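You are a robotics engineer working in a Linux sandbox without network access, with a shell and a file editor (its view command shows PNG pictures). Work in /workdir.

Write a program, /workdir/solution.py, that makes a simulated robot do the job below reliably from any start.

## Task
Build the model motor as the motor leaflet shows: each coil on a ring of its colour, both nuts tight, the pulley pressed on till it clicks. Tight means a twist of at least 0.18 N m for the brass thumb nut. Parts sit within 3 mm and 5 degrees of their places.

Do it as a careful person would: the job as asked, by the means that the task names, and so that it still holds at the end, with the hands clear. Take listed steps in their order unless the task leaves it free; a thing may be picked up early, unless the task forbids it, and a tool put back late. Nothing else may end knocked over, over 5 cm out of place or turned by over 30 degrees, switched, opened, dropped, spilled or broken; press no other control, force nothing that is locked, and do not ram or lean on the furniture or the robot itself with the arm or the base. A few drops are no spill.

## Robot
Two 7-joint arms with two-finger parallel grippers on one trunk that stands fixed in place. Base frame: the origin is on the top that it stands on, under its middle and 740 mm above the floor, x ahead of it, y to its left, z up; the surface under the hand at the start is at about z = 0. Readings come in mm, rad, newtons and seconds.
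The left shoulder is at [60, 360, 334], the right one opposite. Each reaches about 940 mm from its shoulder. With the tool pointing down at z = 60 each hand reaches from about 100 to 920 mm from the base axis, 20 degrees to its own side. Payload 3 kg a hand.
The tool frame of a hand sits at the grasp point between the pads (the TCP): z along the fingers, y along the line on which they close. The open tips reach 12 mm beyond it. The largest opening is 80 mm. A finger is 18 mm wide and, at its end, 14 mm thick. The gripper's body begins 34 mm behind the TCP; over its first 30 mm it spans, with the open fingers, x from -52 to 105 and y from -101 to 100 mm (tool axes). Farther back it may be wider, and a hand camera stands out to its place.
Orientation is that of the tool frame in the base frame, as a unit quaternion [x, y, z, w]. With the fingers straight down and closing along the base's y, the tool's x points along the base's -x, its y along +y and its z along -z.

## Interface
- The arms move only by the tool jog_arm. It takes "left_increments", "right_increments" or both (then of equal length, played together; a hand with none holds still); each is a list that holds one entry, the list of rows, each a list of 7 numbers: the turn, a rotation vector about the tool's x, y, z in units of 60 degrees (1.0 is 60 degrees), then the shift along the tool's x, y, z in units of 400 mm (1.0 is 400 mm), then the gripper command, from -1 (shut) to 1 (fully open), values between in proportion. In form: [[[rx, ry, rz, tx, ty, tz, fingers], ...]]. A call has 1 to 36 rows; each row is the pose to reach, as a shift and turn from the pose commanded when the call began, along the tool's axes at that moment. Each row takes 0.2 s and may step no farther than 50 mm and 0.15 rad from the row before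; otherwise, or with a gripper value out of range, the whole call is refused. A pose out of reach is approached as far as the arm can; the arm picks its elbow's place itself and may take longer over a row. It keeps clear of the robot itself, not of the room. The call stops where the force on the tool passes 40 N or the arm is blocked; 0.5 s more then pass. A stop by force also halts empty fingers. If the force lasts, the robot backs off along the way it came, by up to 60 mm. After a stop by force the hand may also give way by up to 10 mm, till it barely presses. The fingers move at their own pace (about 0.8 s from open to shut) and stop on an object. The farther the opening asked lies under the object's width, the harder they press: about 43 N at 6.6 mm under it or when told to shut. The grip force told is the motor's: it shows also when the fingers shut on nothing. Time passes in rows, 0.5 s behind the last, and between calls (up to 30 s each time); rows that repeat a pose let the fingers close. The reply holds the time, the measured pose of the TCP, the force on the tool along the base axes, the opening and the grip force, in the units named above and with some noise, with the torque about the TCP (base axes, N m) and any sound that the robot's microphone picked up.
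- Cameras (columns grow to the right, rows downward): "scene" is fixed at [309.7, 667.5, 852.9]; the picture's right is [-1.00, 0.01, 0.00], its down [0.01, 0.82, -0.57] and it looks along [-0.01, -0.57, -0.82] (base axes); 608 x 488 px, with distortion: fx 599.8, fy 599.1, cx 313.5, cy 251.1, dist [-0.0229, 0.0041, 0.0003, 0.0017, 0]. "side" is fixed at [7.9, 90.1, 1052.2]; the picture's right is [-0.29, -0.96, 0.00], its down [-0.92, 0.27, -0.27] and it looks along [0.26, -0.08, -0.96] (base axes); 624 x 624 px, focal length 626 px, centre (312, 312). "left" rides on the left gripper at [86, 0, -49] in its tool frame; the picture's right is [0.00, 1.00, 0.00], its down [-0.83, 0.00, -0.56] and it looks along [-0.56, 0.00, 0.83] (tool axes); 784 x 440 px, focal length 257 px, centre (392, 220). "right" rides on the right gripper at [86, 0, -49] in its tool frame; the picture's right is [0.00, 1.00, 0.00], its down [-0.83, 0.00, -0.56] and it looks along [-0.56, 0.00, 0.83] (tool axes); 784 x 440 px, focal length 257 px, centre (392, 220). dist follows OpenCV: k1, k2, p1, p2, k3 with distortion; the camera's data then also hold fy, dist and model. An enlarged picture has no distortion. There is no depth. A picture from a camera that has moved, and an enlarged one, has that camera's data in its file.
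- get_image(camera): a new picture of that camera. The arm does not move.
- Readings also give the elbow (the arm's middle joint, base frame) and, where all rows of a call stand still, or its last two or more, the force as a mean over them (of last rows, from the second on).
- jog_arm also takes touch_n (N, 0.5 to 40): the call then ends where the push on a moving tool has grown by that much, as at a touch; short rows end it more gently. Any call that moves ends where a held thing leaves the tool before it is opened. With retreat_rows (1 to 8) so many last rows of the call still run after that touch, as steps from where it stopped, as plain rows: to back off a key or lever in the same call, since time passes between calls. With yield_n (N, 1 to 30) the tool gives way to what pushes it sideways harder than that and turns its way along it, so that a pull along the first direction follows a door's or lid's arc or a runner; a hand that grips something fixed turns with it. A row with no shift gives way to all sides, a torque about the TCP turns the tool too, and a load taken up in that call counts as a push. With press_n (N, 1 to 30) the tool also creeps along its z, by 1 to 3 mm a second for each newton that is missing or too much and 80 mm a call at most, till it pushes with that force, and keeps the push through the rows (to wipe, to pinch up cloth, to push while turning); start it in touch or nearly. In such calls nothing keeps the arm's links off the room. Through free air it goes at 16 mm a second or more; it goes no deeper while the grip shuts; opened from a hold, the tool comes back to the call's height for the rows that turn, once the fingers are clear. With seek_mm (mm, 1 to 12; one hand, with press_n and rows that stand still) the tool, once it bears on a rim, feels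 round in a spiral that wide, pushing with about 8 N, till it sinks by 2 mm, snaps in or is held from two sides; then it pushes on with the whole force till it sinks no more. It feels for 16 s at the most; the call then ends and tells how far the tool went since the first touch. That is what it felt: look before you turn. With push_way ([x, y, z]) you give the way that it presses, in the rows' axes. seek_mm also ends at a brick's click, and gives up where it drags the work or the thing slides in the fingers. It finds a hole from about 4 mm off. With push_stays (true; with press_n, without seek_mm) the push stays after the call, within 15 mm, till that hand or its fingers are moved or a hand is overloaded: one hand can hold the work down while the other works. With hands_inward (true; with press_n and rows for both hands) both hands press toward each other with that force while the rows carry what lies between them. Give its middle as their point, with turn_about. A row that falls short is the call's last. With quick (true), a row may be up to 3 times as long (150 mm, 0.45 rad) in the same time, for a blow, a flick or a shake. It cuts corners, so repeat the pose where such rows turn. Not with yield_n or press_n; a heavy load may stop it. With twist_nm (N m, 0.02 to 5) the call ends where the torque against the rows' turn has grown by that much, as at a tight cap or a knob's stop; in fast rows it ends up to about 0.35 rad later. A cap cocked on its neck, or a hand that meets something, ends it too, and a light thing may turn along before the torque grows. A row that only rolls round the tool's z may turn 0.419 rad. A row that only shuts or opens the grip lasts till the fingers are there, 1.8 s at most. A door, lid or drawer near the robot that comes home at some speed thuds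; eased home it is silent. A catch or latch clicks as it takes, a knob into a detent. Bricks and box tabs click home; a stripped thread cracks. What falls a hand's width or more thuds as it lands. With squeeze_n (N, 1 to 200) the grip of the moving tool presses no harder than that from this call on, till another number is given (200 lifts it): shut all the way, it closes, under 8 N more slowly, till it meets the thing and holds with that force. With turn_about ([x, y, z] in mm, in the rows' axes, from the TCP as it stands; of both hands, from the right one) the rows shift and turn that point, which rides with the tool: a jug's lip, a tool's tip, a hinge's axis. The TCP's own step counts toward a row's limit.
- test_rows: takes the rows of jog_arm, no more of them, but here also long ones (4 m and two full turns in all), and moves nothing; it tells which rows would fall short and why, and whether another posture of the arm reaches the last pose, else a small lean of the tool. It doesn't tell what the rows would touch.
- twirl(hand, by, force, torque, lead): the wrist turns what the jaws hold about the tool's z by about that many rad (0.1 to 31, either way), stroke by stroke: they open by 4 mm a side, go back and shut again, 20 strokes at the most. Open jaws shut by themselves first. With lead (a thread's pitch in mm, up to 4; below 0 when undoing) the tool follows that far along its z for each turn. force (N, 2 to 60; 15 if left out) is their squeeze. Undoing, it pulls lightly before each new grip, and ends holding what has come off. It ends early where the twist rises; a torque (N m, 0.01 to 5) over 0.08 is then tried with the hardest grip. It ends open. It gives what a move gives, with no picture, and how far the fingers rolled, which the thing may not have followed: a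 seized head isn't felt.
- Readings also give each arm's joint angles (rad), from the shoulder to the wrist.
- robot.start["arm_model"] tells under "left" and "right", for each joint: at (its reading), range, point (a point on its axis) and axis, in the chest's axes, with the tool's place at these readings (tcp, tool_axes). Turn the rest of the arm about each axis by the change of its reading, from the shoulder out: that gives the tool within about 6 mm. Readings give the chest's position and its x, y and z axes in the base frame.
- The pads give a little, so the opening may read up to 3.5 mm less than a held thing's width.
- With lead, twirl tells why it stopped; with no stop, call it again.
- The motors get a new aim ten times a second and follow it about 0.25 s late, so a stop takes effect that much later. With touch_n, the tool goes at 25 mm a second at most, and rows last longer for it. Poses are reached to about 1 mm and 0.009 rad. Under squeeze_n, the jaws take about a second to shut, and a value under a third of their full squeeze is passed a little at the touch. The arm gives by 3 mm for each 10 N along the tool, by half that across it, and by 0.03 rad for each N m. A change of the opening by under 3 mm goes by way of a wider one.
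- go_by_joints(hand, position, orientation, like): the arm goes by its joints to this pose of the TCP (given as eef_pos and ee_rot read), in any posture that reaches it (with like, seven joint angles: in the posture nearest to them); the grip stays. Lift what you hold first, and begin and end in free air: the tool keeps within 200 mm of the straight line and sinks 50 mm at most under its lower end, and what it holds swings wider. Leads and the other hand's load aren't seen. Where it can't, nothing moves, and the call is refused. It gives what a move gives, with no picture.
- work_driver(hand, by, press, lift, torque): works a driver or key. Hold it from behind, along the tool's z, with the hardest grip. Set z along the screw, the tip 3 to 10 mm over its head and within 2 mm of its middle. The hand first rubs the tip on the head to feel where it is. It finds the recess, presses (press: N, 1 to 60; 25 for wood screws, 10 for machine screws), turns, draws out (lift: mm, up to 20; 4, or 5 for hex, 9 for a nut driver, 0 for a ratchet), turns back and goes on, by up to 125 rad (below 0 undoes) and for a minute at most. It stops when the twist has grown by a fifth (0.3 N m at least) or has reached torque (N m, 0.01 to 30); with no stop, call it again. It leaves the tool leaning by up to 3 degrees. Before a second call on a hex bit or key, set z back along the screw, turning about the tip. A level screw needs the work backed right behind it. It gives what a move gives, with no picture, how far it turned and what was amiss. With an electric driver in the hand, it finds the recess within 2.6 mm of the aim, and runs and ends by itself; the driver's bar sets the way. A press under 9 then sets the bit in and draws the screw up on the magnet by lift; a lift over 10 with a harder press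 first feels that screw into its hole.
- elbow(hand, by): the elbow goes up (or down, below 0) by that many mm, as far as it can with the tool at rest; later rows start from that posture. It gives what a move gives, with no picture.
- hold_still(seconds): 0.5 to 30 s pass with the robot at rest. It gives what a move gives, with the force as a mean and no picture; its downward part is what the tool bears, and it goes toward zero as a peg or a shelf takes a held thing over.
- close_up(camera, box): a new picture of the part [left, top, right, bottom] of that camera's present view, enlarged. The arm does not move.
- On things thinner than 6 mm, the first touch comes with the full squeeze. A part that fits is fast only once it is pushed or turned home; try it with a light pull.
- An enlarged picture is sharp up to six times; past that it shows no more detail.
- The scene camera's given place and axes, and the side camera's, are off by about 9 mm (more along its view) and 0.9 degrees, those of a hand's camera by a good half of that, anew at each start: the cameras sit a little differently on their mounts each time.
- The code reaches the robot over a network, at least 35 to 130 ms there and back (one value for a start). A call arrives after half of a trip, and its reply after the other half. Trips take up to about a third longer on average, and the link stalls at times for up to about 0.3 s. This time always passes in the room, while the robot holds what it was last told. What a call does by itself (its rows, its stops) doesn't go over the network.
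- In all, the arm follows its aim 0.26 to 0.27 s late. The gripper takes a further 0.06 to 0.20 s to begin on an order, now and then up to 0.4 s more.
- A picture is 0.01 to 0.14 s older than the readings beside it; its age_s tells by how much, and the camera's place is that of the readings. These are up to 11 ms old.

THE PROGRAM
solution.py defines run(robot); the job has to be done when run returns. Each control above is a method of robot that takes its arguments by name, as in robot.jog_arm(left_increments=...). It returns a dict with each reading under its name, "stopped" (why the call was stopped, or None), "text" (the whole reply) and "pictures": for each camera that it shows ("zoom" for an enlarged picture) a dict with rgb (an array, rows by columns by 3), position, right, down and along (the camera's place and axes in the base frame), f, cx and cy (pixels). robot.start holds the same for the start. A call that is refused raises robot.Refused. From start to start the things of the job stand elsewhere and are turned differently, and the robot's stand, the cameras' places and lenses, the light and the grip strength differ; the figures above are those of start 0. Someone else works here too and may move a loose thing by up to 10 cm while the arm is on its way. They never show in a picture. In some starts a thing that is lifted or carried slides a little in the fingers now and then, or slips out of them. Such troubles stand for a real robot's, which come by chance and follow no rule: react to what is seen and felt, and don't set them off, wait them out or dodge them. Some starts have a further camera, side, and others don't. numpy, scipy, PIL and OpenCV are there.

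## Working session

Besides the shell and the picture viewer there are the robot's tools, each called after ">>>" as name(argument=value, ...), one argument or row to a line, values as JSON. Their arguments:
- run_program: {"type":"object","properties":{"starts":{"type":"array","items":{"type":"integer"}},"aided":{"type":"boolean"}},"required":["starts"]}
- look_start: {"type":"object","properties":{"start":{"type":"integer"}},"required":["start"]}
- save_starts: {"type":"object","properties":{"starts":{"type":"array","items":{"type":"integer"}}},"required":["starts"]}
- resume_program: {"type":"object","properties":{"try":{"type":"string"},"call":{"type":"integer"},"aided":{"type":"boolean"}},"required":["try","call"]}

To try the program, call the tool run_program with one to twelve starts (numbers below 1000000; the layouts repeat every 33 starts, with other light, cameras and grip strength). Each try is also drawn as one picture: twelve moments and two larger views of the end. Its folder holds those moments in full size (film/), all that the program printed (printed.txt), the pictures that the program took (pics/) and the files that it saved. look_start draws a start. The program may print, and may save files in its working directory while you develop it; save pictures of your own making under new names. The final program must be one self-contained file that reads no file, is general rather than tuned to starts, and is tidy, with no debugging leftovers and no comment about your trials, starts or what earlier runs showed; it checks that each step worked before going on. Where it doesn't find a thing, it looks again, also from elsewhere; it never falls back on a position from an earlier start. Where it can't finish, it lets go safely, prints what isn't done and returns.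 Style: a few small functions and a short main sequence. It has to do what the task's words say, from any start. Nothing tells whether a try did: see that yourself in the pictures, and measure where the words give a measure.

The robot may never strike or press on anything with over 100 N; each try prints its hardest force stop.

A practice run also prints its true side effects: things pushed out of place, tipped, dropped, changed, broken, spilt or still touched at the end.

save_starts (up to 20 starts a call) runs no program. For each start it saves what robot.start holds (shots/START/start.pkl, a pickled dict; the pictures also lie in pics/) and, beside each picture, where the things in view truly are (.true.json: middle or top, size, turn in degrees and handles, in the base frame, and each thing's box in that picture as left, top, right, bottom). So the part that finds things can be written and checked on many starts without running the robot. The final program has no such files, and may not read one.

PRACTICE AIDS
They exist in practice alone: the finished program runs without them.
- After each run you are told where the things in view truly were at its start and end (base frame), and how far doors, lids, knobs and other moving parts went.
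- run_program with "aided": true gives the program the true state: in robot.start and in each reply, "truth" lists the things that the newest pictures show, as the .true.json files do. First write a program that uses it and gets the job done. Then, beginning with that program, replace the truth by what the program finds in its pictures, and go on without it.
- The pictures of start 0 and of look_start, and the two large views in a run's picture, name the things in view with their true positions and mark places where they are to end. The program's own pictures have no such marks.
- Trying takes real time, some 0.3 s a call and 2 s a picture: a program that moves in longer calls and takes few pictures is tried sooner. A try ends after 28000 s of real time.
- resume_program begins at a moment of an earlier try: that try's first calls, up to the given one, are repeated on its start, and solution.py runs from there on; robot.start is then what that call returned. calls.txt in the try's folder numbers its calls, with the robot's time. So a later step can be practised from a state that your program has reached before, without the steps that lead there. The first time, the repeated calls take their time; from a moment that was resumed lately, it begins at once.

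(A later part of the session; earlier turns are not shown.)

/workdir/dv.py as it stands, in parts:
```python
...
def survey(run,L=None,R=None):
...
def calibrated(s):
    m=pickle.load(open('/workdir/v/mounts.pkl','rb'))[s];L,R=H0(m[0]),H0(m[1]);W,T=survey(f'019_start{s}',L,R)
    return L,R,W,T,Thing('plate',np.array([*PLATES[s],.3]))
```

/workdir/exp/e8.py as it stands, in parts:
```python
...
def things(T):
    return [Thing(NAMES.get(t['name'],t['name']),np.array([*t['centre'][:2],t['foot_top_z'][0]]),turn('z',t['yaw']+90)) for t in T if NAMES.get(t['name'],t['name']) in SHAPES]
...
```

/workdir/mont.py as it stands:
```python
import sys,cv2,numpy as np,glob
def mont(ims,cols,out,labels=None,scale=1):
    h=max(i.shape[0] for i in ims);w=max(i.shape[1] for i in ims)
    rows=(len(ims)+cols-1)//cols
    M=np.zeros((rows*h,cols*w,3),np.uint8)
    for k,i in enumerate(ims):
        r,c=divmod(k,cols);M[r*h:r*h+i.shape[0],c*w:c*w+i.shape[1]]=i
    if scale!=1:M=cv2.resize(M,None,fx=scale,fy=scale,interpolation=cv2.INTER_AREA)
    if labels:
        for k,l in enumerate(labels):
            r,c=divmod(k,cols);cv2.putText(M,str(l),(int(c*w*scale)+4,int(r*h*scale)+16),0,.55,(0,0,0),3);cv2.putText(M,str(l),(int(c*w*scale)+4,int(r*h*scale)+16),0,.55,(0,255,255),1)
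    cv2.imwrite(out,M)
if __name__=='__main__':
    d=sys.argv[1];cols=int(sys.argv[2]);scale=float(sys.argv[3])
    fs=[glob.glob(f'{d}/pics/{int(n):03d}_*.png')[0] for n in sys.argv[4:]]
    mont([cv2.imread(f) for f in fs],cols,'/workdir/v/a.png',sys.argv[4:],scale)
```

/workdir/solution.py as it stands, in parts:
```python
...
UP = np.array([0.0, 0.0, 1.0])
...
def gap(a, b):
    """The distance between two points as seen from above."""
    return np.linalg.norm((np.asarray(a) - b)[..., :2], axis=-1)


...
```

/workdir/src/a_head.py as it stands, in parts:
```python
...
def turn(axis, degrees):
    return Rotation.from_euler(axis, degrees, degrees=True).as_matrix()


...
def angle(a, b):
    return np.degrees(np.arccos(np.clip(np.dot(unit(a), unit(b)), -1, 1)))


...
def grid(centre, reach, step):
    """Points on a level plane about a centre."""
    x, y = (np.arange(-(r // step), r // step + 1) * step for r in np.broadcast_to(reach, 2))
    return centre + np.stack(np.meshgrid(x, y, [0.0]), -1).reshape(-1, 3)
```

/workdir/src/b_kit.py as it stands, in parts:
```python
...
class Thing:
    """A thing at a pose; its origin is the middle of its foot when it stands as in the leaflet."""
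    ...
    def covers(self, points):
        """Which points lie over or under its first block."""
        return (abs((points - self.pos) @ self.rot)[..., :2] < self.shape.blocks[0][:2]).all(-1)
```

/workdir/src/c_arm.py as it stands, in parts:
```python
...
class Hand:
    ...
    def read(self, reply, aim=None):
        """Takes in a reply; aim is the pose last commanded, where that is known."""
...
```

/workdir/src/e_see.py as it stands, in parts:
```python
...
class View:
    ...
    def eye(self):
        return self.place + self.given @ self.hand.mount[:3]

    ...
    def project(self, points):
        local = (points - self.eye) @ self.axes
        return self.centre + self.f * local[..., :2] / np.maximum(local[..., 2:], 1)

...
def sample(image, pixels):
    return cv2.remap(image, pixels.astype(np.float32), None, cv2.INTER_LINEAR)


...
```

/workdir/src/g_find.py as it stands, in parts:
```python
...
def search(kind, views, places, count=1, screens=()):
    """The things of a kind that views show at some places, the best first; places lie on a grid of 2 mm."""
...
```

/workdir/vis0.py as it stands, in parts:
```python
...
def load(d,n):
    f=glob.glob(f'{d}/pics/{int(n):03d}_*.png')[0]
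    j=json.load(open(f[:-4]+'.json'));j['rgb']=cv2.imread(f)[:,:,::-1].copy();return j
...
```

```bash
cd /workdir && cat dv.py exp/v9.py exp/v5.py exp/e9.py
```

```text
"""offline access to the sources"""
import glob,pickle,json,sys,time
import numpy as np
np.set_printoptions(suppress=True,precision=2,linewidth=200)
for _f in sorted(glob.glob('/workdir/src/[a-z]_*.py')):
    exec(compile(open(_f).read(),_f,'exec'),globals())
class Fake:
    def __init__(s,i): s.start=pickle.load(open(f'/workdir/shots/{i}/start.pkl','rb'))
def fake_hands(i=0):
    r=Fake(i);return [Hand(r,s) for s in('left','right')]
import cv2,os
from mont import mont
class H0:
    def __init__(s,mount=None): s.mount=np.zeros(6) if mount is None else np.array(mount,float);s.width=80.;s.white=np.ones(3)
_CAM=np.array([[0,1,0],[-0.8290,0,-0.5592],[-0.5592,0,0.8290]]).T
def pic(f):
    j=json.load(open(f[:-4]+'.json'));j['rgb']=cv2.imread(f)[:,:,::-1].copy();return j
def view(f,hand=None,width=80.,n=None):
    if n is not None: f=glob.glob(f'/workdir/runs/{f}/pics/{n:03d}_*.png')[0]
    j=pic(f);h=hand or H0();A=Rotation.from_matrix(np.transpose([j[k] for k in('right','down','along')])).as_matrix()
    h.rot=A@_CAM.T;h.pos=np.array(j['position'])-h.rot@[86,0,-49];h.width=width
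    v=View(j,h);v.name=f;return v
def draw(v,things,scale=1,screens=(),im=None,col=(0,255,0),label=True):
    if im is None: im=cv2.resize(v.rgb[:,:,::-1],None,fx=scale,fy=scale,interpolation=cv2.INTER_CUBIC)
    for t in things:
        p,n,l=outline(t,v,screens)
        for uv in (v.project(p)+.5)*scale-.5: cv2.circle(im,tuple(np.round(uv*8).astype(int).tolist()),6,col,-1,cv2.LINE_AA,3)
        if label and len(p): cv2.putText(im,f'{t.kind} {t.score:.2f}',tuple((v.project(p).max(0)*scale).astype(int).tolist()),0,.4,(0,255,255),1)
    return im
def crop(v,t,half,out=240,screens=(),dots=True):
    c=v.project(t.middle);r=half/v.pixel(t.middle);k=out/(2*r)
    M=np.array([[k,0,out/2-k*c[0]],[0,k,out/2-k*c[1]]]);im=cv2.warpAffine(v.rgb[:,:,::-1].copy(),M,(out,out),flags=cv2.INTER_CUBIC)
    if dots:
        for uv in v.project(outline(t,v,screens)[0]): cv2.circle(im,tuple(np.round((M@[*uv,1])*8).astype(int).tolist()),7,(0,255,0),-1,cv2.LINE_AA,3)
    return im
NAMES={'bronze bush':'bush','brass thumb nut':'nut','belt pulley':'pulley','spacer tube':'spacer','magnet rotor':'rotor','bearing bridge':'bridge'}
def true_things(i):
    from truth import things
    out=[]
    for t in things(i%33):
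        k=NAMES.get(t['name'],t['name'])
        if k in SHAPES:
            x=Thing(k,np.array([*t['centre'][:2],t['foot_top_z'][0]],float),turn('z',t['yaw']+90));x.t=t;out.append(x)
    return out
def survey(run,L=None,R=None):
    L=L or H0();R=R or H0();wide=[];tiles=[];h=None
    for f in sorted(glob.glob(f'/workdir/runs/{run}/pics/*.png')):
        b=os.path.basename(f)
        if b.startswith('000'):continue
        if 'zoom' not in b: h=L if 'left' in b else R;wide.append(view(f,h))
        else: tiles.append(view(f,h))
        if len(tiles)==18:break
    for h in(L,R):h.white=white_of([v for v in wide if v.hand is h])
    return wide,tiles
def plan_view(points,k=1.0):
    im=np.zeros((int(1050*k),int(2000*k),3),np.uint8);p=points[np.argsort(points[:,2])]
    ij=((p[:,:2]-CORNER)*k).astype(int);ok=((ij>=0)&(ij<im.shape[:2])).all(1);ij=ij[ok];z=p[ok,2]
    c=cv2.applyColorMap((np.sqrt(np.clip((z+10)/300,0,1))*255).astype(np.uint8)[:,None],cv2.COLORMAP_TURBO)[:,0]
    for dx in(0,1):
        for dy in(0,1): im[np.minimum(ij[:,0]+dx,im.shape[0]-1),np.minimum(ij[:,1]+dy,im.shape[1]-1)]=c
    return im
STARTS=(34,38,40,53,55,54,62,42,36,39,52,64)

PLATES={34:(315,30),38:(315,30),40:(315,-70),53:(315,30),55:(265,-420),54:(315,-270),62:(265,-20),42:(315,-70),36:(315,130),39:(315,30),52:(315,230),64:(315,30)}
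def calibrated(s):
    m=pickle.load(open('/workdir/v/mounts.pkl','rb'))[s];L,R=H0(m[0]),H0(m[1]);W,T=survey(f'019_start{s}',L,R)
    return L,R,W,T,Thing('plate',np.array([*PLATES[s],.3]))
import sys;sys.path.insert(0,'/workdir')
from dv import *
for s in map(int,sys.argv[1:]):
    L,R,W,T,P=calibrated(s);TT=true_things(s);print('==',s)
    places=grid(np.array([310,P.pos[1],0]),(380,480),2)
    t=time.time();st=search('stand',W,places);print('stand',round(time.time()-t,1),[(round(float(f.score),2)) for f in st[:3]],end=' ')
    def on(t,p,m=0): l=abs((p-t.pos)@t.rot);return (l[:,0]<t.shape.block[0]+m)&(l[:,1]<t.shape.block[1]+m)
    places=places[~on(P,places)];up=on(st[0],places);places[up,2]=20
    for k in SIGNS:
        if k in('plate','stand'):continue
        t=time.time();F=search(k,T,places[up] if k=='spacer' else places if k=='rotor' else places[~up],upright=k=='spacer');o=[]
        if k=='rotor':F=search(k,T,places*[1,1,0])
        for f in F[:3]:
            m=min(TT,key=lambda x:gap(x.t['centre'],f.middle));d=gap(m.t['centre'],f.middle)
            ok=d<3 and m.kind==k;ta=angle(f.axis,UP)
            o.append(f"{f.score:.2f}"+(("" if abs(ta-m.t.get('tilt',0))<3 else f"!t{ta:.0f}") if ok else f"({m.kind})" if d<12 else f"x"))
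        print(f'| {k} {time.time()-t:.1f}s',' '.join(o),end=' ')
    print()
import sys;sys.path.insert(0,'/workdir')
from dv import *
for s in map(int,sys.argv[1:]):
    L,R,W,T,P=calibrated(s)
    t=time.time();Q=relief(W[:9])|relief(W[9:]);t1=time.time()
    pts=agreed_points(Q)
    st=search('stand',W,grid(np.array([310,P.pos[1],0]),(380,480),2))[0]
    TT=true_things(s)
    TT=[search('rotor',T,grid(t.pos//2*[2,2,0],30,2))[0] if t.kind=='rotor' else t for t in TT]
    C=obstacles(pts,TT+[P,st]);print(round(t1-t),len(pts),len(C))
    pickle.dump((pts,C,st.pos,st.rot),open(f'v/P{s}.pkl','wb'))
    im=plan_view(np.vstack([C+[a,b,0] for a in(-2,2) for b in(-2,2)]),.39)
    for t in TT+[P,st]:
        for p in ((t.at(skin(t.shape))[:,:2]-CORNER)*.39).astype(int): im[p[0],p[1]]=255
    cv2.imwrite(f'v/p{s}.png',im)
EYE=np.array([86.,0,-49])
def run(robot):
    robot=Spy(robot);L,R=hands=[Hand(robot,s) for s in('left','right')]
    static=robot_cloud(hands)
    def go(h,p,r):
        pl=reachable([Plan(h,p,r,p)],static)
        ok=pl and travel(pl[0],static)
        if not ok: print('FAILED',h.side,p,len(pl))
        return ok
    def park(h):
        s=np.sign(h.chain.shoulder[1]);go(h,np.array([150,s*750,380.]),pointing(s*75))
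    for h in hands:
        h.jog(np.array([min(h.pos[0],520),h.pos[1],400.]))
    park(R)
    XS=(300,380,260,340,410,280,360,290,370)
    for h,s in((L,1),(R,-1)):
        r=pointing(-90*s,34)
        for k in range(9)[::s]:
            if go(h,np.array([XS[k],s*(20+100*k),480.])-r@EYE,r):
                robot.get_image(camera=h.side)
                robot.close_up(camera=h.side,box=[196,110,588,330])
        if h is L: park(L)
```

```bash
cd /workdir && cat exp/e5.py truth.py mont.py; ls runs exp v | head -150
```

```text
NAMES={'bronze bush':'bush','brass thumb nut':'nut','belt pulley':'pulley','spacer tube':'spacer','magnet rotor':'rotor','bearing bridge':'bridge'}
FROM=10
def snap(hand,k=3):
    return hand.robot.close_up(camera=hand.side,box=[int(392-392/k),int(min(330-220/k,440-440/k)),int(392+392/k),int(min(330+220/k,440))])
def things(T):
    return [Thing(NAMES.get(t['name'],t['name']),np.array([*t['centre'][:2],t['foot_top_z'][0]]),turn('z',t['yaw']+90)) for t in T if NAMES.get(t['name'],t['name']) in SHAPES]
def run(robot):
    robot=Spy(robot);loose=things(robot.get_image(camera='side')['truth'])
    L,R=hands=[Hand(robot,s) for s in('left','right')]
    plate=Thing('plate',np.array([314.5,31.3,0.]));fixed=[plate,Thing('stand',np.array([309.,-235,0]),turn('z',6))];fixed+=[t for t in loose if gap(t.pos,plate.pos)<90];loose=[t for t in loose if t not in fixed];log([t.kind for t in loose])
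    leaf=np.array([[-96+u*.5,v,u*.866] for u in range(0,306,8) for v in range(-210,211,10)])@turn('z',4).T+[595,53,0]
    static=np.vstack([robot_cloud(hands),leaf])
    def cloud(skip=None): return np.vstack([static]+[t.at(skin(t.shape)) for t in loose+fixed if t is not skip])
    def park(h):
        s=np.sign(h.chain.shoulder[1]);p=np.array([150,s*750,380.])
        if np.linalg.norm(h.pos-p)>20:
            pl=reachable([Plan(h,p,pointing(s*75),p)],static)[0];log('park',travel(pl,cloud()))
    def arrive(plans):
        bad=[]
        for pl in plans:
            if any(b.hand is pl.hand and abs(b.q-pl.q)[:6].max()<.15 and abs(b.q-pl.q)[6]<1 for b in bad):continue
            bad.append(pl)
            park(L if pl.hand is R else R)
            if travel(pl,cloud()) and pl.hand.can_jog(pl.pos,pl.rot):
                log('plan',pl.hand.side,'yaw',round(np.degrees(np.arctan2(-pl.rot[1,0],-pl.rot[0,0]))),'tilt',round(angle(pl.rot[:,2],-UP)),'cost',round(pl.cost,1),np.round(pl.q,2).tolist());return pl
        raise Trouble('no plan %d'%len(plans))
    steps=[('red coil',CORES[2]+[0,0,20],46,L),('red coil',CORES[5]+[0,0,20],46,L),('yellow coil',CORES[0]+[0,0,20],46,L),('yellow coil',CORES[3]+[0,0,20],46,L),('blue coil',CORES[1]+[0,0,20],46,L),('blue coil',CORES[4]+[0,0,20],46,L)]
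    steps=[('bush',[0,0,12],20,R)]+steps+[
      ('rotor',[0,0,14],30,R),('spacer',STUDS[0]+[0,0,20],100,R),('spacer',STUDS[1]+[0,0,20],100,R),('bridge',[0,0,80],118,R),('bush',[0,0,82],118,R),('nut',STUDS[0]+[0,0,90],100,R),('nut',STUDS[1]+[0,0,90],100,R),('pulley',[0,0,105],118,R)]
    for kind,seat,entry,h in steps[FROM:]:
        log('=====',kind,robot.n)
        t=[t for t in loose if t.kind==kind][-1];w,gz=t.shape.grip
        for again in range(3):
            yaws=range(0,360,15) if kind!='bridge' else (90,270)
            plans=[]
            for h in hands:
              for y,tl,of in [(y,tl,of) for y in yaws for tl in ((0,15,-15,30,-30,45) if kind!='nut' else (0,)) for of in ((0,30,-30,55,-55) if kind=='bridge' else (0,))]:
                r=(t.rot if kind=='bridge' else np.eye(3))@pointing(y,tl);p=t.at([0,of,gz])-r@PAD;plans.append(Plan(h,p,r,p+(110 if kind not in('rotor','spacer') else 90)*UP,2.0*(h.pos[2]>350)+abs(tl)*.25+abs(of)*.05))
            c=cloud(t);plans=reachable(with_room(plans,w+16,c),static)
            pl=arrive(plans);h=pl.hand;h.opening=w+16
            h.jog(pl.pos+40*UP,pl.rot)
            seen=[s for s in things(robot.get_image(camera=h.side)['truth']) if s.kind==kind and (s.pos[2]<15 or kind=='spacer') and gap(s.pos,plate.pos)>100]
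            s=min(seen,key=lambda s:gap(s.pos,t.pos)) if seen else t
            if gap(s.pos,t.pos)<2:break
            log('moved',t.pos,s.pos);t.pos,t.rot=s.pos,s.rot;h.jog(pl.over)
        h.jog(pl.pos,pl.rot,step=20)
        h.fingers(0)
        loose.remove(t);h.held=Thing(kind,h.rot.T@(t.pos-h.pos),h.rot.T@t.rot);log('held',h.held.pos);h.held.pos[1]=0
        h.jog(pl.over,step=20);snap(h)
        if kind=='rotor':
            robot.close_up(camera='scene',box=[255,120,375,216])
        goal=plate.at(seat);plans=[]
        for y in (range(0,360,15) if kind!='bridge' else (0,180)):
            r=plate.rot@turn('z',y)@h.held.rot.T;p=goal-r@h.held.pos;plans.append(Plan(h,p,r,p+(entry-seat[2]+25)*UP))
        pl=arrive(reachable(with_room(plans,w+5,cloud(),-2),static,.15*(kind=='nut')))
        robot.get_image(camera=h.side);snap(h,2)
        if kind=='rotor':
            robot.close_up(camera='scene',box=[265,150,365,230])
        h.go(pl.pos+(entry-seat[2]+4)*UP,pl.rot);log('aim',pl.pos)
        if kind=='nut':
            h.jog(pl.pos,pl.rot,touch_n=4,step=5);snap(h)
            for i in range(4):
                r=h.read(robot.twirl(hand=h.side,by=31,force=15,torque=0.25,lead=1.0));snap(h);h.opening=h.width
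                if r['stopped'] or 'twist' in r['text'] : break
        else:
            h.jog(pl.pos-6*UP,pl.rot,touch_n=6,step=5);log('depth',h.pos-pl.pos)
            if h.pos[2]-pl.pos[2]>2 and kind!='pulley':
                h.jog(rest=3,press_n=12,seek_mm=3,push_way=(-h.rot[2]).tolist());log('depth',h.pos-pl.pos)
            if kind=='pulley':
                snap(h)
                for f in (8,15,28):
                    h.jog(rest=5,press_n=f,push_way=(-h.rot[2]).tolist());log('depth',h.pos-pl.pos)
            snap(h)
            h.fingers(w+5)
        h.held=None;fixed.append(Thing(kind,goal,plate.rot));h.jog(h.aim[0]+60*UP);r=snap(h,2)
        log([(s['centre'],s['foot_top_z'],s['tilt']) for s in r['truth'] if NAMES.get(s['name'],s['name'])==kind])
    park(L);park(R)
    robot.close_up(camera='scene',box=[265,160,365,240]);robot.close_up(camera='side',box=[220,230,380,390])
import json,glob,pickle,numpy as np
def things(i):
    out=[]
    for f in glob.glob(f'/workdir/shots/{i}/pics/*.true.json'):
        for t in json.load(open(f))['things']:
            if not any(o['name']==t['name'] and o['centre']==t['centre'] for o in out): out.append(t)
    return sorted(out,key=lambda t:t['name'])
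import sys,cv2,numpy as np,glob
def mont(ims,cols,out,labels=None,scale=1):
    h=max(i.shape[0] for i in ims);w=max(i.shape[1] for i in ims)
    rows=(len(ims)+cols-1)//cols
    M=np.zeros((rows*h,cols*w,3),np.uint8)
    for k,i in enumerate(ims):
        r,c=divmod(k,cols);M[r*h:r*h+i.shape[0],c*w:c*w+i.shape[1]]=i
    if scale!=1:M=cv2.resize(M,None,fx=scale,fy=scale,interpolation=cv2.INTER_AREA)
    if labels:
        for k,l in enumerate(labels):
            r,c=divmod(k,cols);cv2.putText(M,str(l),(int(c*w*scale)+4,int(r*h*scale)+16),0,.55,(0,0,0),3);cv2.putText(M,str(l),(int(c*w*scale)+4,int(r*h*scale)+16),0,.55,(0,255,255),1)
    cv2.imwrite(out,M)
if __name__=='__main__':
    d=sys.argv[1];cols=int(sys.argv[2]);scale=float(sys.argv[3])
    fs=[glob.glob(f'{d}/pics/{int(n):03d}_*.png')[0] for n in sys.argv[4:]]
    mont([cv2.imread(f) for f in fs],cols,'/workdir/v/a.png',sys.argv[4:],scale)
exp:
ba.py
ba2.py
cal0L.npy
cal0R.npy
e1.py
e2.py
e3.py
e4.py
e5.py
e6.py
e7.py
e8.py
e9.py
lib0.py
lib1.py
m1.py
v1.py
v10.py
v2.py
v3.py
v4.py
v5.py
v6.py
v7.py
v8.py
v9.py

runs:
003_start0
004_start0
005_start0
006_start0
007_start0
007_start1
007_start11
007_start19
007_start20
007_start21
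007_start22
007_start29
007_start4
007_start5
007_start7
007_start9
008_start0
009_start0
010_start0
011_start0
012_start0
013_start0
014_start0
015_start0
016_start0
017_start28
018_start0
019_start34
019_start36
019_start38
019_start39
019_start40
019_start42
019_start52
019_start53
019_start54
019_start55
019_start62
019_start64

v:
P.pkl
P34.pkl
P36.pkl
P38.pkl
P40.pkl
P52.pkl
P53.pkl
P55.pkl
P62.pkl
a.png
b.png
mounts.pkl
o2
p34.png
p36.png
p38.png
p40.png
p52.png
p53.png
p55.png
p62.png
sc0.png
sc12.png
sc18.png
sc24.png
sc30.png
sc6.png
```

View /workdir/start0/pics/000_side.png

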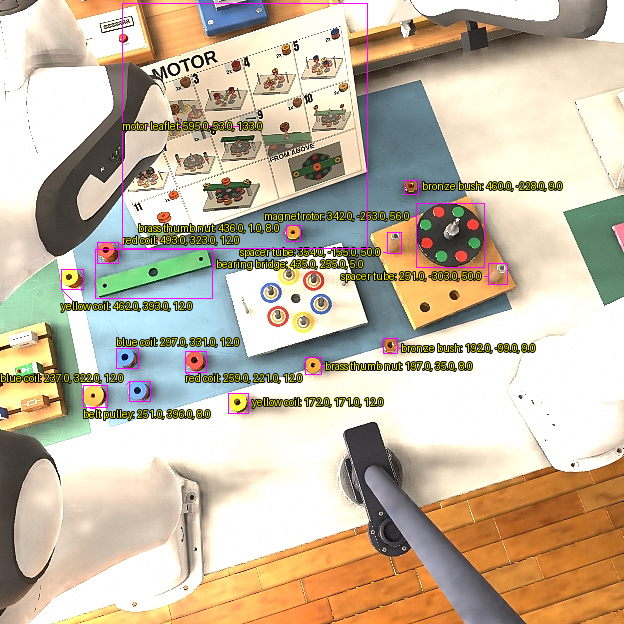

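```bash
cd /workdir && python3 - <<'E'
import re
s=open('dv.py').read()
s=s.replace("f'{t.kind} {t.score:.2f}'","f'{t.kind.name} {t.score:.2f}'")
a=s.index("NAMES={");b=s.index("def survey(")
s=s[:a]+'''KINDS={'bronze bush':BUSH,'brass thumb nut':NUT,'belt pulley':PULLEY,'spacer tube':SPACER,'magnet rotor':ROTOR,'bearing bridge':BRIDGE,**{k.name:k for k in COILS.values()}}
def true_things(i):
    from truth import things
    out=[]
    for t in things(i%33):
        k=KINDS.get(t['name'])
        if k:
            x=Thing(k,np.array([*t['centre'][:2],t['foot_top_z'][0]],float),turn('z',t['yaw']+90));x.t=t;out.append(x)
    return out
'''+s[b:]
s=s.replace("Thing('plate',","Thing(PLATE,")
s=s.replace("def survey(run","def load_survey(run").replace("W,T=survey(","W,T=load_survey(")
open('dv.py','w').write(s)
E
cat > exp/v9.py <<'E'
import sys;sys.path.insert(0,'/workdir')
from dv import *
for s in map(int,sys.argv[1:]):
    L,R,W,T,P=calibrated(s);TT=true_things(s);print('==',s)
    places=grid(np.array([310,P.pos[1],0]),(380,480),2)
    t=time.time();st=search(STAND,W,places);print('stand',round(time.time()-t,1),[(round(float(f.score),2)) for f in st[:3]],end=' ')
    places=places[~P.covers(places)];up=st[0].covers(places);places[up,2]=20
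    for k in dict.fromkeys(PARTS):
        t=time.time();F=search(k,T,places[up] if k is SPACER else places*[1,1,0] if k is ROTOR else places[~up],PARTS.count(k));o=[]
        for f in F[:3]:
            m=min(TT,key=lambda x:gap(x.t['centre'],f.middle));d=gap(m.t['centre'],f.middle)
            ok=d<3 and m.kind==k;ta=angle(f.axis,UP)
            o.append(f"{f.score:.2f}"+(("" if abs(ta-m.t.get('tilt',0))<3 else f"!t{ta:.0f}") if ok else f"({m.kind.name})" if d<12 else f"x"))
        print(f'| {k.name} {time.time()-t:.1f}s',' '.join(o),end=' ')
    print()
E
(python3 exp/v9.py 34 38 40 > v/o1 2>&1 &  python3 exp/v9.py 53 55 62 > v/o2 2>&1; wait); cat v/o1 v/o2
```

```text
== 34
stand 2.2 [0.84, 0.49, 0.49] | rotor 0.7s 0.81 | bridge 0.7s 0.86 0.64x 0.62x | pulley 1.2s 0.88 | red coil 1.2s 0.86 0.85 | yellow coil 1.3s 0.87 0.85 0.61(nut) | blue coil 0.8s 0.78 0.77 | bush 2.2s 0.74!t0 0.74 0.50x | nut 1.0s 0.86 0.82 0.59(yellow coil) | spacer 0.2s 0.74 0.71 
== 38
stand 2.4 [0.62, 0.54] | rotor 0.4s 0.81 | bridge 0.8s 0.85 0.61x 0.59x | pulley 0.9s 0.90 | red coil 1.4s 0.88 0.86 | yellow coil 1.3s 0.84 0.83 0.56(nut) | blue coil 0.6s 0.82 0.80 | bush 2.1s 0.75 0.65 0.53x | nut 1.0s 0.86 0.80 0.55(yellow coil) | spacer 0.2s 0.72 0.65 
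== 40
stand 2.0 [0.82, 0.53] | rotor 0.6s 0.76 | bridge 0.7s 0.86 0.63x 0.61x | pulley 0.9s 0.84 | red coil 1.2s 0.89 0.87 | yellow coil 1.1s 0.84 0.80 0.62(nut) | blue coil 0.6s 0.80 0.77 | bush 2.2s 0.74 0.61 | nut 0.9s 0.86 0.83 0.59(yellow coil) | spacer 0.2s 0.73 0.67 
== 53
stand 2.8 [0.87, 0.5] | rotor 2.9s 0.74 | bridge 0.8s 0.83 0.63x 0.60x | pulley 1.0s 0.91 | red coil 1.4s 0.90 0.90 | yellow coil 1.3s 0.87 0.86 0.62(nut) | blue coil 0.5s 0.79 0.77 | bush 2.2s 0.80 0.60 0.52x | nut 1.2s 0.88 0.87 0.57(yellow coil) | spacer 0.2s 0.78 0.72 
== 55
stand 2.3 [0.86, 0.53] | rotor 0.5s 0.71 | bridge 0.7s 0.80 0.60x 0.59x | pulley 1.0s 0.84 0.49x | red coil 1.3s 0.87 0.82 | yellow coil 1.3s 0.82 0.77 0.57(nut) | blue coil 1.0s 0.75 0.71 | bush 2.3s 0.71 0.56 | nut 1.6s 0.80 0.72 0.58(yellow coil) | spacer 0.2s 0.62 0.55 
== 62
stand 2.2 [0.88, 0.59] | rotor 0.5s 0.77 | bridge 0.7s 0.85 0.59x 0.59x | pulley 0.7s 0.92 | red coil 1.2s 0.89 0.88 | yellow coil 1.2s 0.86 0.86 0.52(nut) | blue coil 0.8s 0.83 0.79 | bush 1.8s 0.78 0.77 | nut 1.1s 0.83 0.82 0.56(yellow coil) | spacer 0.2s 0.77 0.76 
```

```bash
cd /workdir && python3 - <<'E'
from truth import things
import numpy as np
for i in range(33):
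    T=things(i)
    P=[t for t in T if 'plate' in t['name']]
    print(i,len(T),[ (t['name'][:12],np.round(t['centre'][:2]).tolist(),t.get('tilt')) for t in T if t.get('tilt',0)>3 and 'leaf' not in t['name']], [(t['name'],t['centre'][:2],t['yaw']) for t in T if 'leaf' in t['name']])
print(sorted({t['name'] for i in range(33) for t in things(i)}))
print(things(5)[0])
E
```

```text
0 16 [] [('motor leaflet', [595.0, 53.0], -86.0)]
1 16 [('bronze bush', [299.0, -101.0], 180)] []
2 16 [] []
3 16 [] [('motor leaflet', [602.0, 174.0], -92.0)]
4 16 [] [('motor leaflet', [598.0, 105.0], -88.0)]
5 16 [('bronze bush', [199.0, -354.0], 90)] [('motor leaflet', [580.0, -17.0], -91.0)]
6 16 [] [('motor leaflet', [592.0, 85.0], -90.0)]
7 16 [('bronze bush', [369.0, -471.0], 90)] [('motor leaflet', [593.0, -40.0], -93.0)]
8 16 [] [('motor leaflet', [598.0, -72.0], -93.0)]
9 16 [] [('motor leaflet', [597.0, -74.0], -89.0)]
10 16 [] [('motor leaflet', [596.0, 103.0], -91.0)]
11 16 [] [('motor leaflet', [547.0, -27.0], -92.0)]
12 16 [] [('motor leaflet', [569.0, -58.0], -91.0)]
13 16 [] []
14 16 [] [('motor leaflet', [602.0, -173.0], -93.0)]
15 16 [] [('motor leaflet', [609.0, -66.0], -92.0)]
16 16 [] [('motor leaflet', [588.0, -159.0], -91.0)]
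17 16 [] [('motor leaflet', [592.0, -213.0], -97.0)]
18 16 [] [('motor leaflet', [602.0, -175.0], -94.0)]
19 16 [] [('motor leaflet', [576.0, 227.0], -90.0)]
20 16 [('bronze bush', [240.0, -125.0], 90), ('magnet rotor', [438.0, -346.0], 34)] []
21 16 [] [('motor leaflet', [611.0, -314.0], -88.0)]
22 16 [('bronze bush', [417.0, -486.0], 90)] [('motor leaflet', [550.0, -457.0], -94.0)]
23 16 [] [('motor leaflet', [596.0, -50.0], -90.0)]
24 16 [] [('motor leaflet', [589.0, -64.0], -85.0)]
25 16 [] [('motor leaflet', [612.0, -93.0], -89.0)]
26 16 [] [('motor leaflet', [546.0, -4.0], -87.0)]
27 16 [] [('motor leaflet', [572.0, -44.0], -88.0)]
28 16 [] [('motor leaflet', [596.0, -164.0], -85.0)]
29 16 [] []
30 16 [] [('motor leaflet', [583.0, 179.0], -88.0)]
31 16 [] []
32 16 [] [('motor leaflet', [602.0, -95.0], -88.0)]
['bearing bridge', 'belt pulley', 'blue coil', 'brass thumb nut', 'bronze bush', 'dynamo trainer drain button', 'dynamo trainer load dial', 'magnet rotor', 'motor leaflet', 'press lever', 'red coil', 'rotor stand', 'spacer tube', 'yellow coil']
{'name': 'bearing bridge', 'centre': [558.0, 321.0, 5.0], 'size': [200.0, 32.0, 10.0], 'yaw': 39.0, 'tilt': 0, 'foot_top_z': [0.0, 10.0], 'box': [118, 472, 260, 624]}
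```

```bash
cd /workdir && cat > exp/v11.py <<'E'
import sys;sys.path.insert(0,'/workdir')
from dv import *
from truth import things
ims=[]
for s in (38,40,55,54,42,36,39,52):
    L,R,W,T,P=calibrated(s)
    lf=[t for t in things(s%33) if 'leaf' in t['name']][0]
    c=np.array([*lf['centre'][:2],0]);Rz=turn('z',lf['yaw']+90)
    v=min(T,key=lambda v:abs(v.eye[1]-c[1])+.3*abs(v.eye[0]-380))
    v=min(W,key=lambda v:abs(v.eye[1]-c[1])+.8*abs(v.eye[0]-300))
    u,w=np.meshgrid(np.linspace(215,-215,430),np.linspace(306,0,306))
    pts=np.stack([-96+w*.5,u,w*.866],-1)@Rz.T+c
    ims.append(sample(v.rgb,v.project(pts))[:,:,::-1])
mont(ims,3,'v/a.png',[38,40,55,54,42,36,39,52])
E
python3 exp/v11.py; python3 - <<'E'
import pickle,numpy as np
from scipy.spatial.transform import Rotation
np.set_printoptions(suppress=True,precision=2,linewidth=200)
for i in (0,1,7,22,30):
    s=pickle.load(open(f'/workdir/shots/{i}/start.pkl','rb'))
    for side in ('left','right'):
        p=s['pictures'][side];R=Rotation.from_quat(s[side+'_ee_rot']).as_matrix()
        print(i,side,R.T@(np.array(p['position'])-s[side+'_eef_pos']),R.T@p['along'],p['f'],p['cx'],p['cy'],p['rgb'].shape,s['chest position'],np.array(s['arm_model'][side]['point'][0]))
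print(np.array(s['arm_model']['right']['range']))
E
```

```text
0 left [ 85.2  -0.3 -49.9] [-0.56  0.    0.83] 256.9 392.0 220.0 (440, 784, 3) [-0.1, 0.1, 333.9] [ 60. 360.   0.]
0 right [ 85.6   0.  -49. ] [-0.56  0.    0.83] 256.9 392.0 220.0 (440, 784, 3) [-0.1, 0.1, 333.9] [  60. -360.    0.]
1 left [ 85.9   0.9 -50.4] [-0.56  0.    0.83] 256.9 392.0 220.0 (440, 784, 3) [-0.0, -0.1, 334.0] [ 60. 360.   0.]
1 right [ 86.    0.2 -48.9] [-0.56  0.    0.83] 256.9 392.0 220.0 (440, 784, 3) [-0.0, -0.1, 334.0] [  60. -360.    0.]
7 left [ 86.5  -0.5 -49.8] [-0.56  0.    0.83] 256.9 392.0 220.0 (440, 784, 3) [-0.1, 0.0, 333.8] [ 60. 360.   0.]
7 right [ 86.3  -0.2 -49.1] [-0.56  0.    0.83] 256.9 392.0 220.0 (440, 784, 3) [-0.1, 0.0, 333.8] [  60. -360.    0.]
22 left [ 86.6   0.5 -50.1] [-0.56  0.    0.83] 256.9 392.0 220.0 (440, 784, 3) [-0.1, -0.1, 334.0] [ 60. 360.   0.]
22 right [ 86.4  -0.1 -48.8] [-0.56  0.    0.83] 256.9 392.0 220.0 (440, 784, 3) [-0.1, -0.1, 334.0] [  60. -360.    0.]
30 left [ 85.1  -0.3 -50.3] [-0.56  0.    0.83] 256.9 392.0 220.0 (440, 784, 3) [-0.0, 0.2, 334.0] [ 60. 360.   0.]
30 right [ 85.7   0.  -49. ] [-0.56  0.    0.83] 256.9 392.0 220.0 (440, 784, 3) [-0.0, 0.2, 334.0] [  60. -360.    0.]
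[[-2.86  2.86]
 [-1.73  1.73]
 [-2.86  2.86]
 [ 0.1   3.04]
 [-2.86  2.86]
 [-0.58  3.12]
 [-3.65  2.08]]
```

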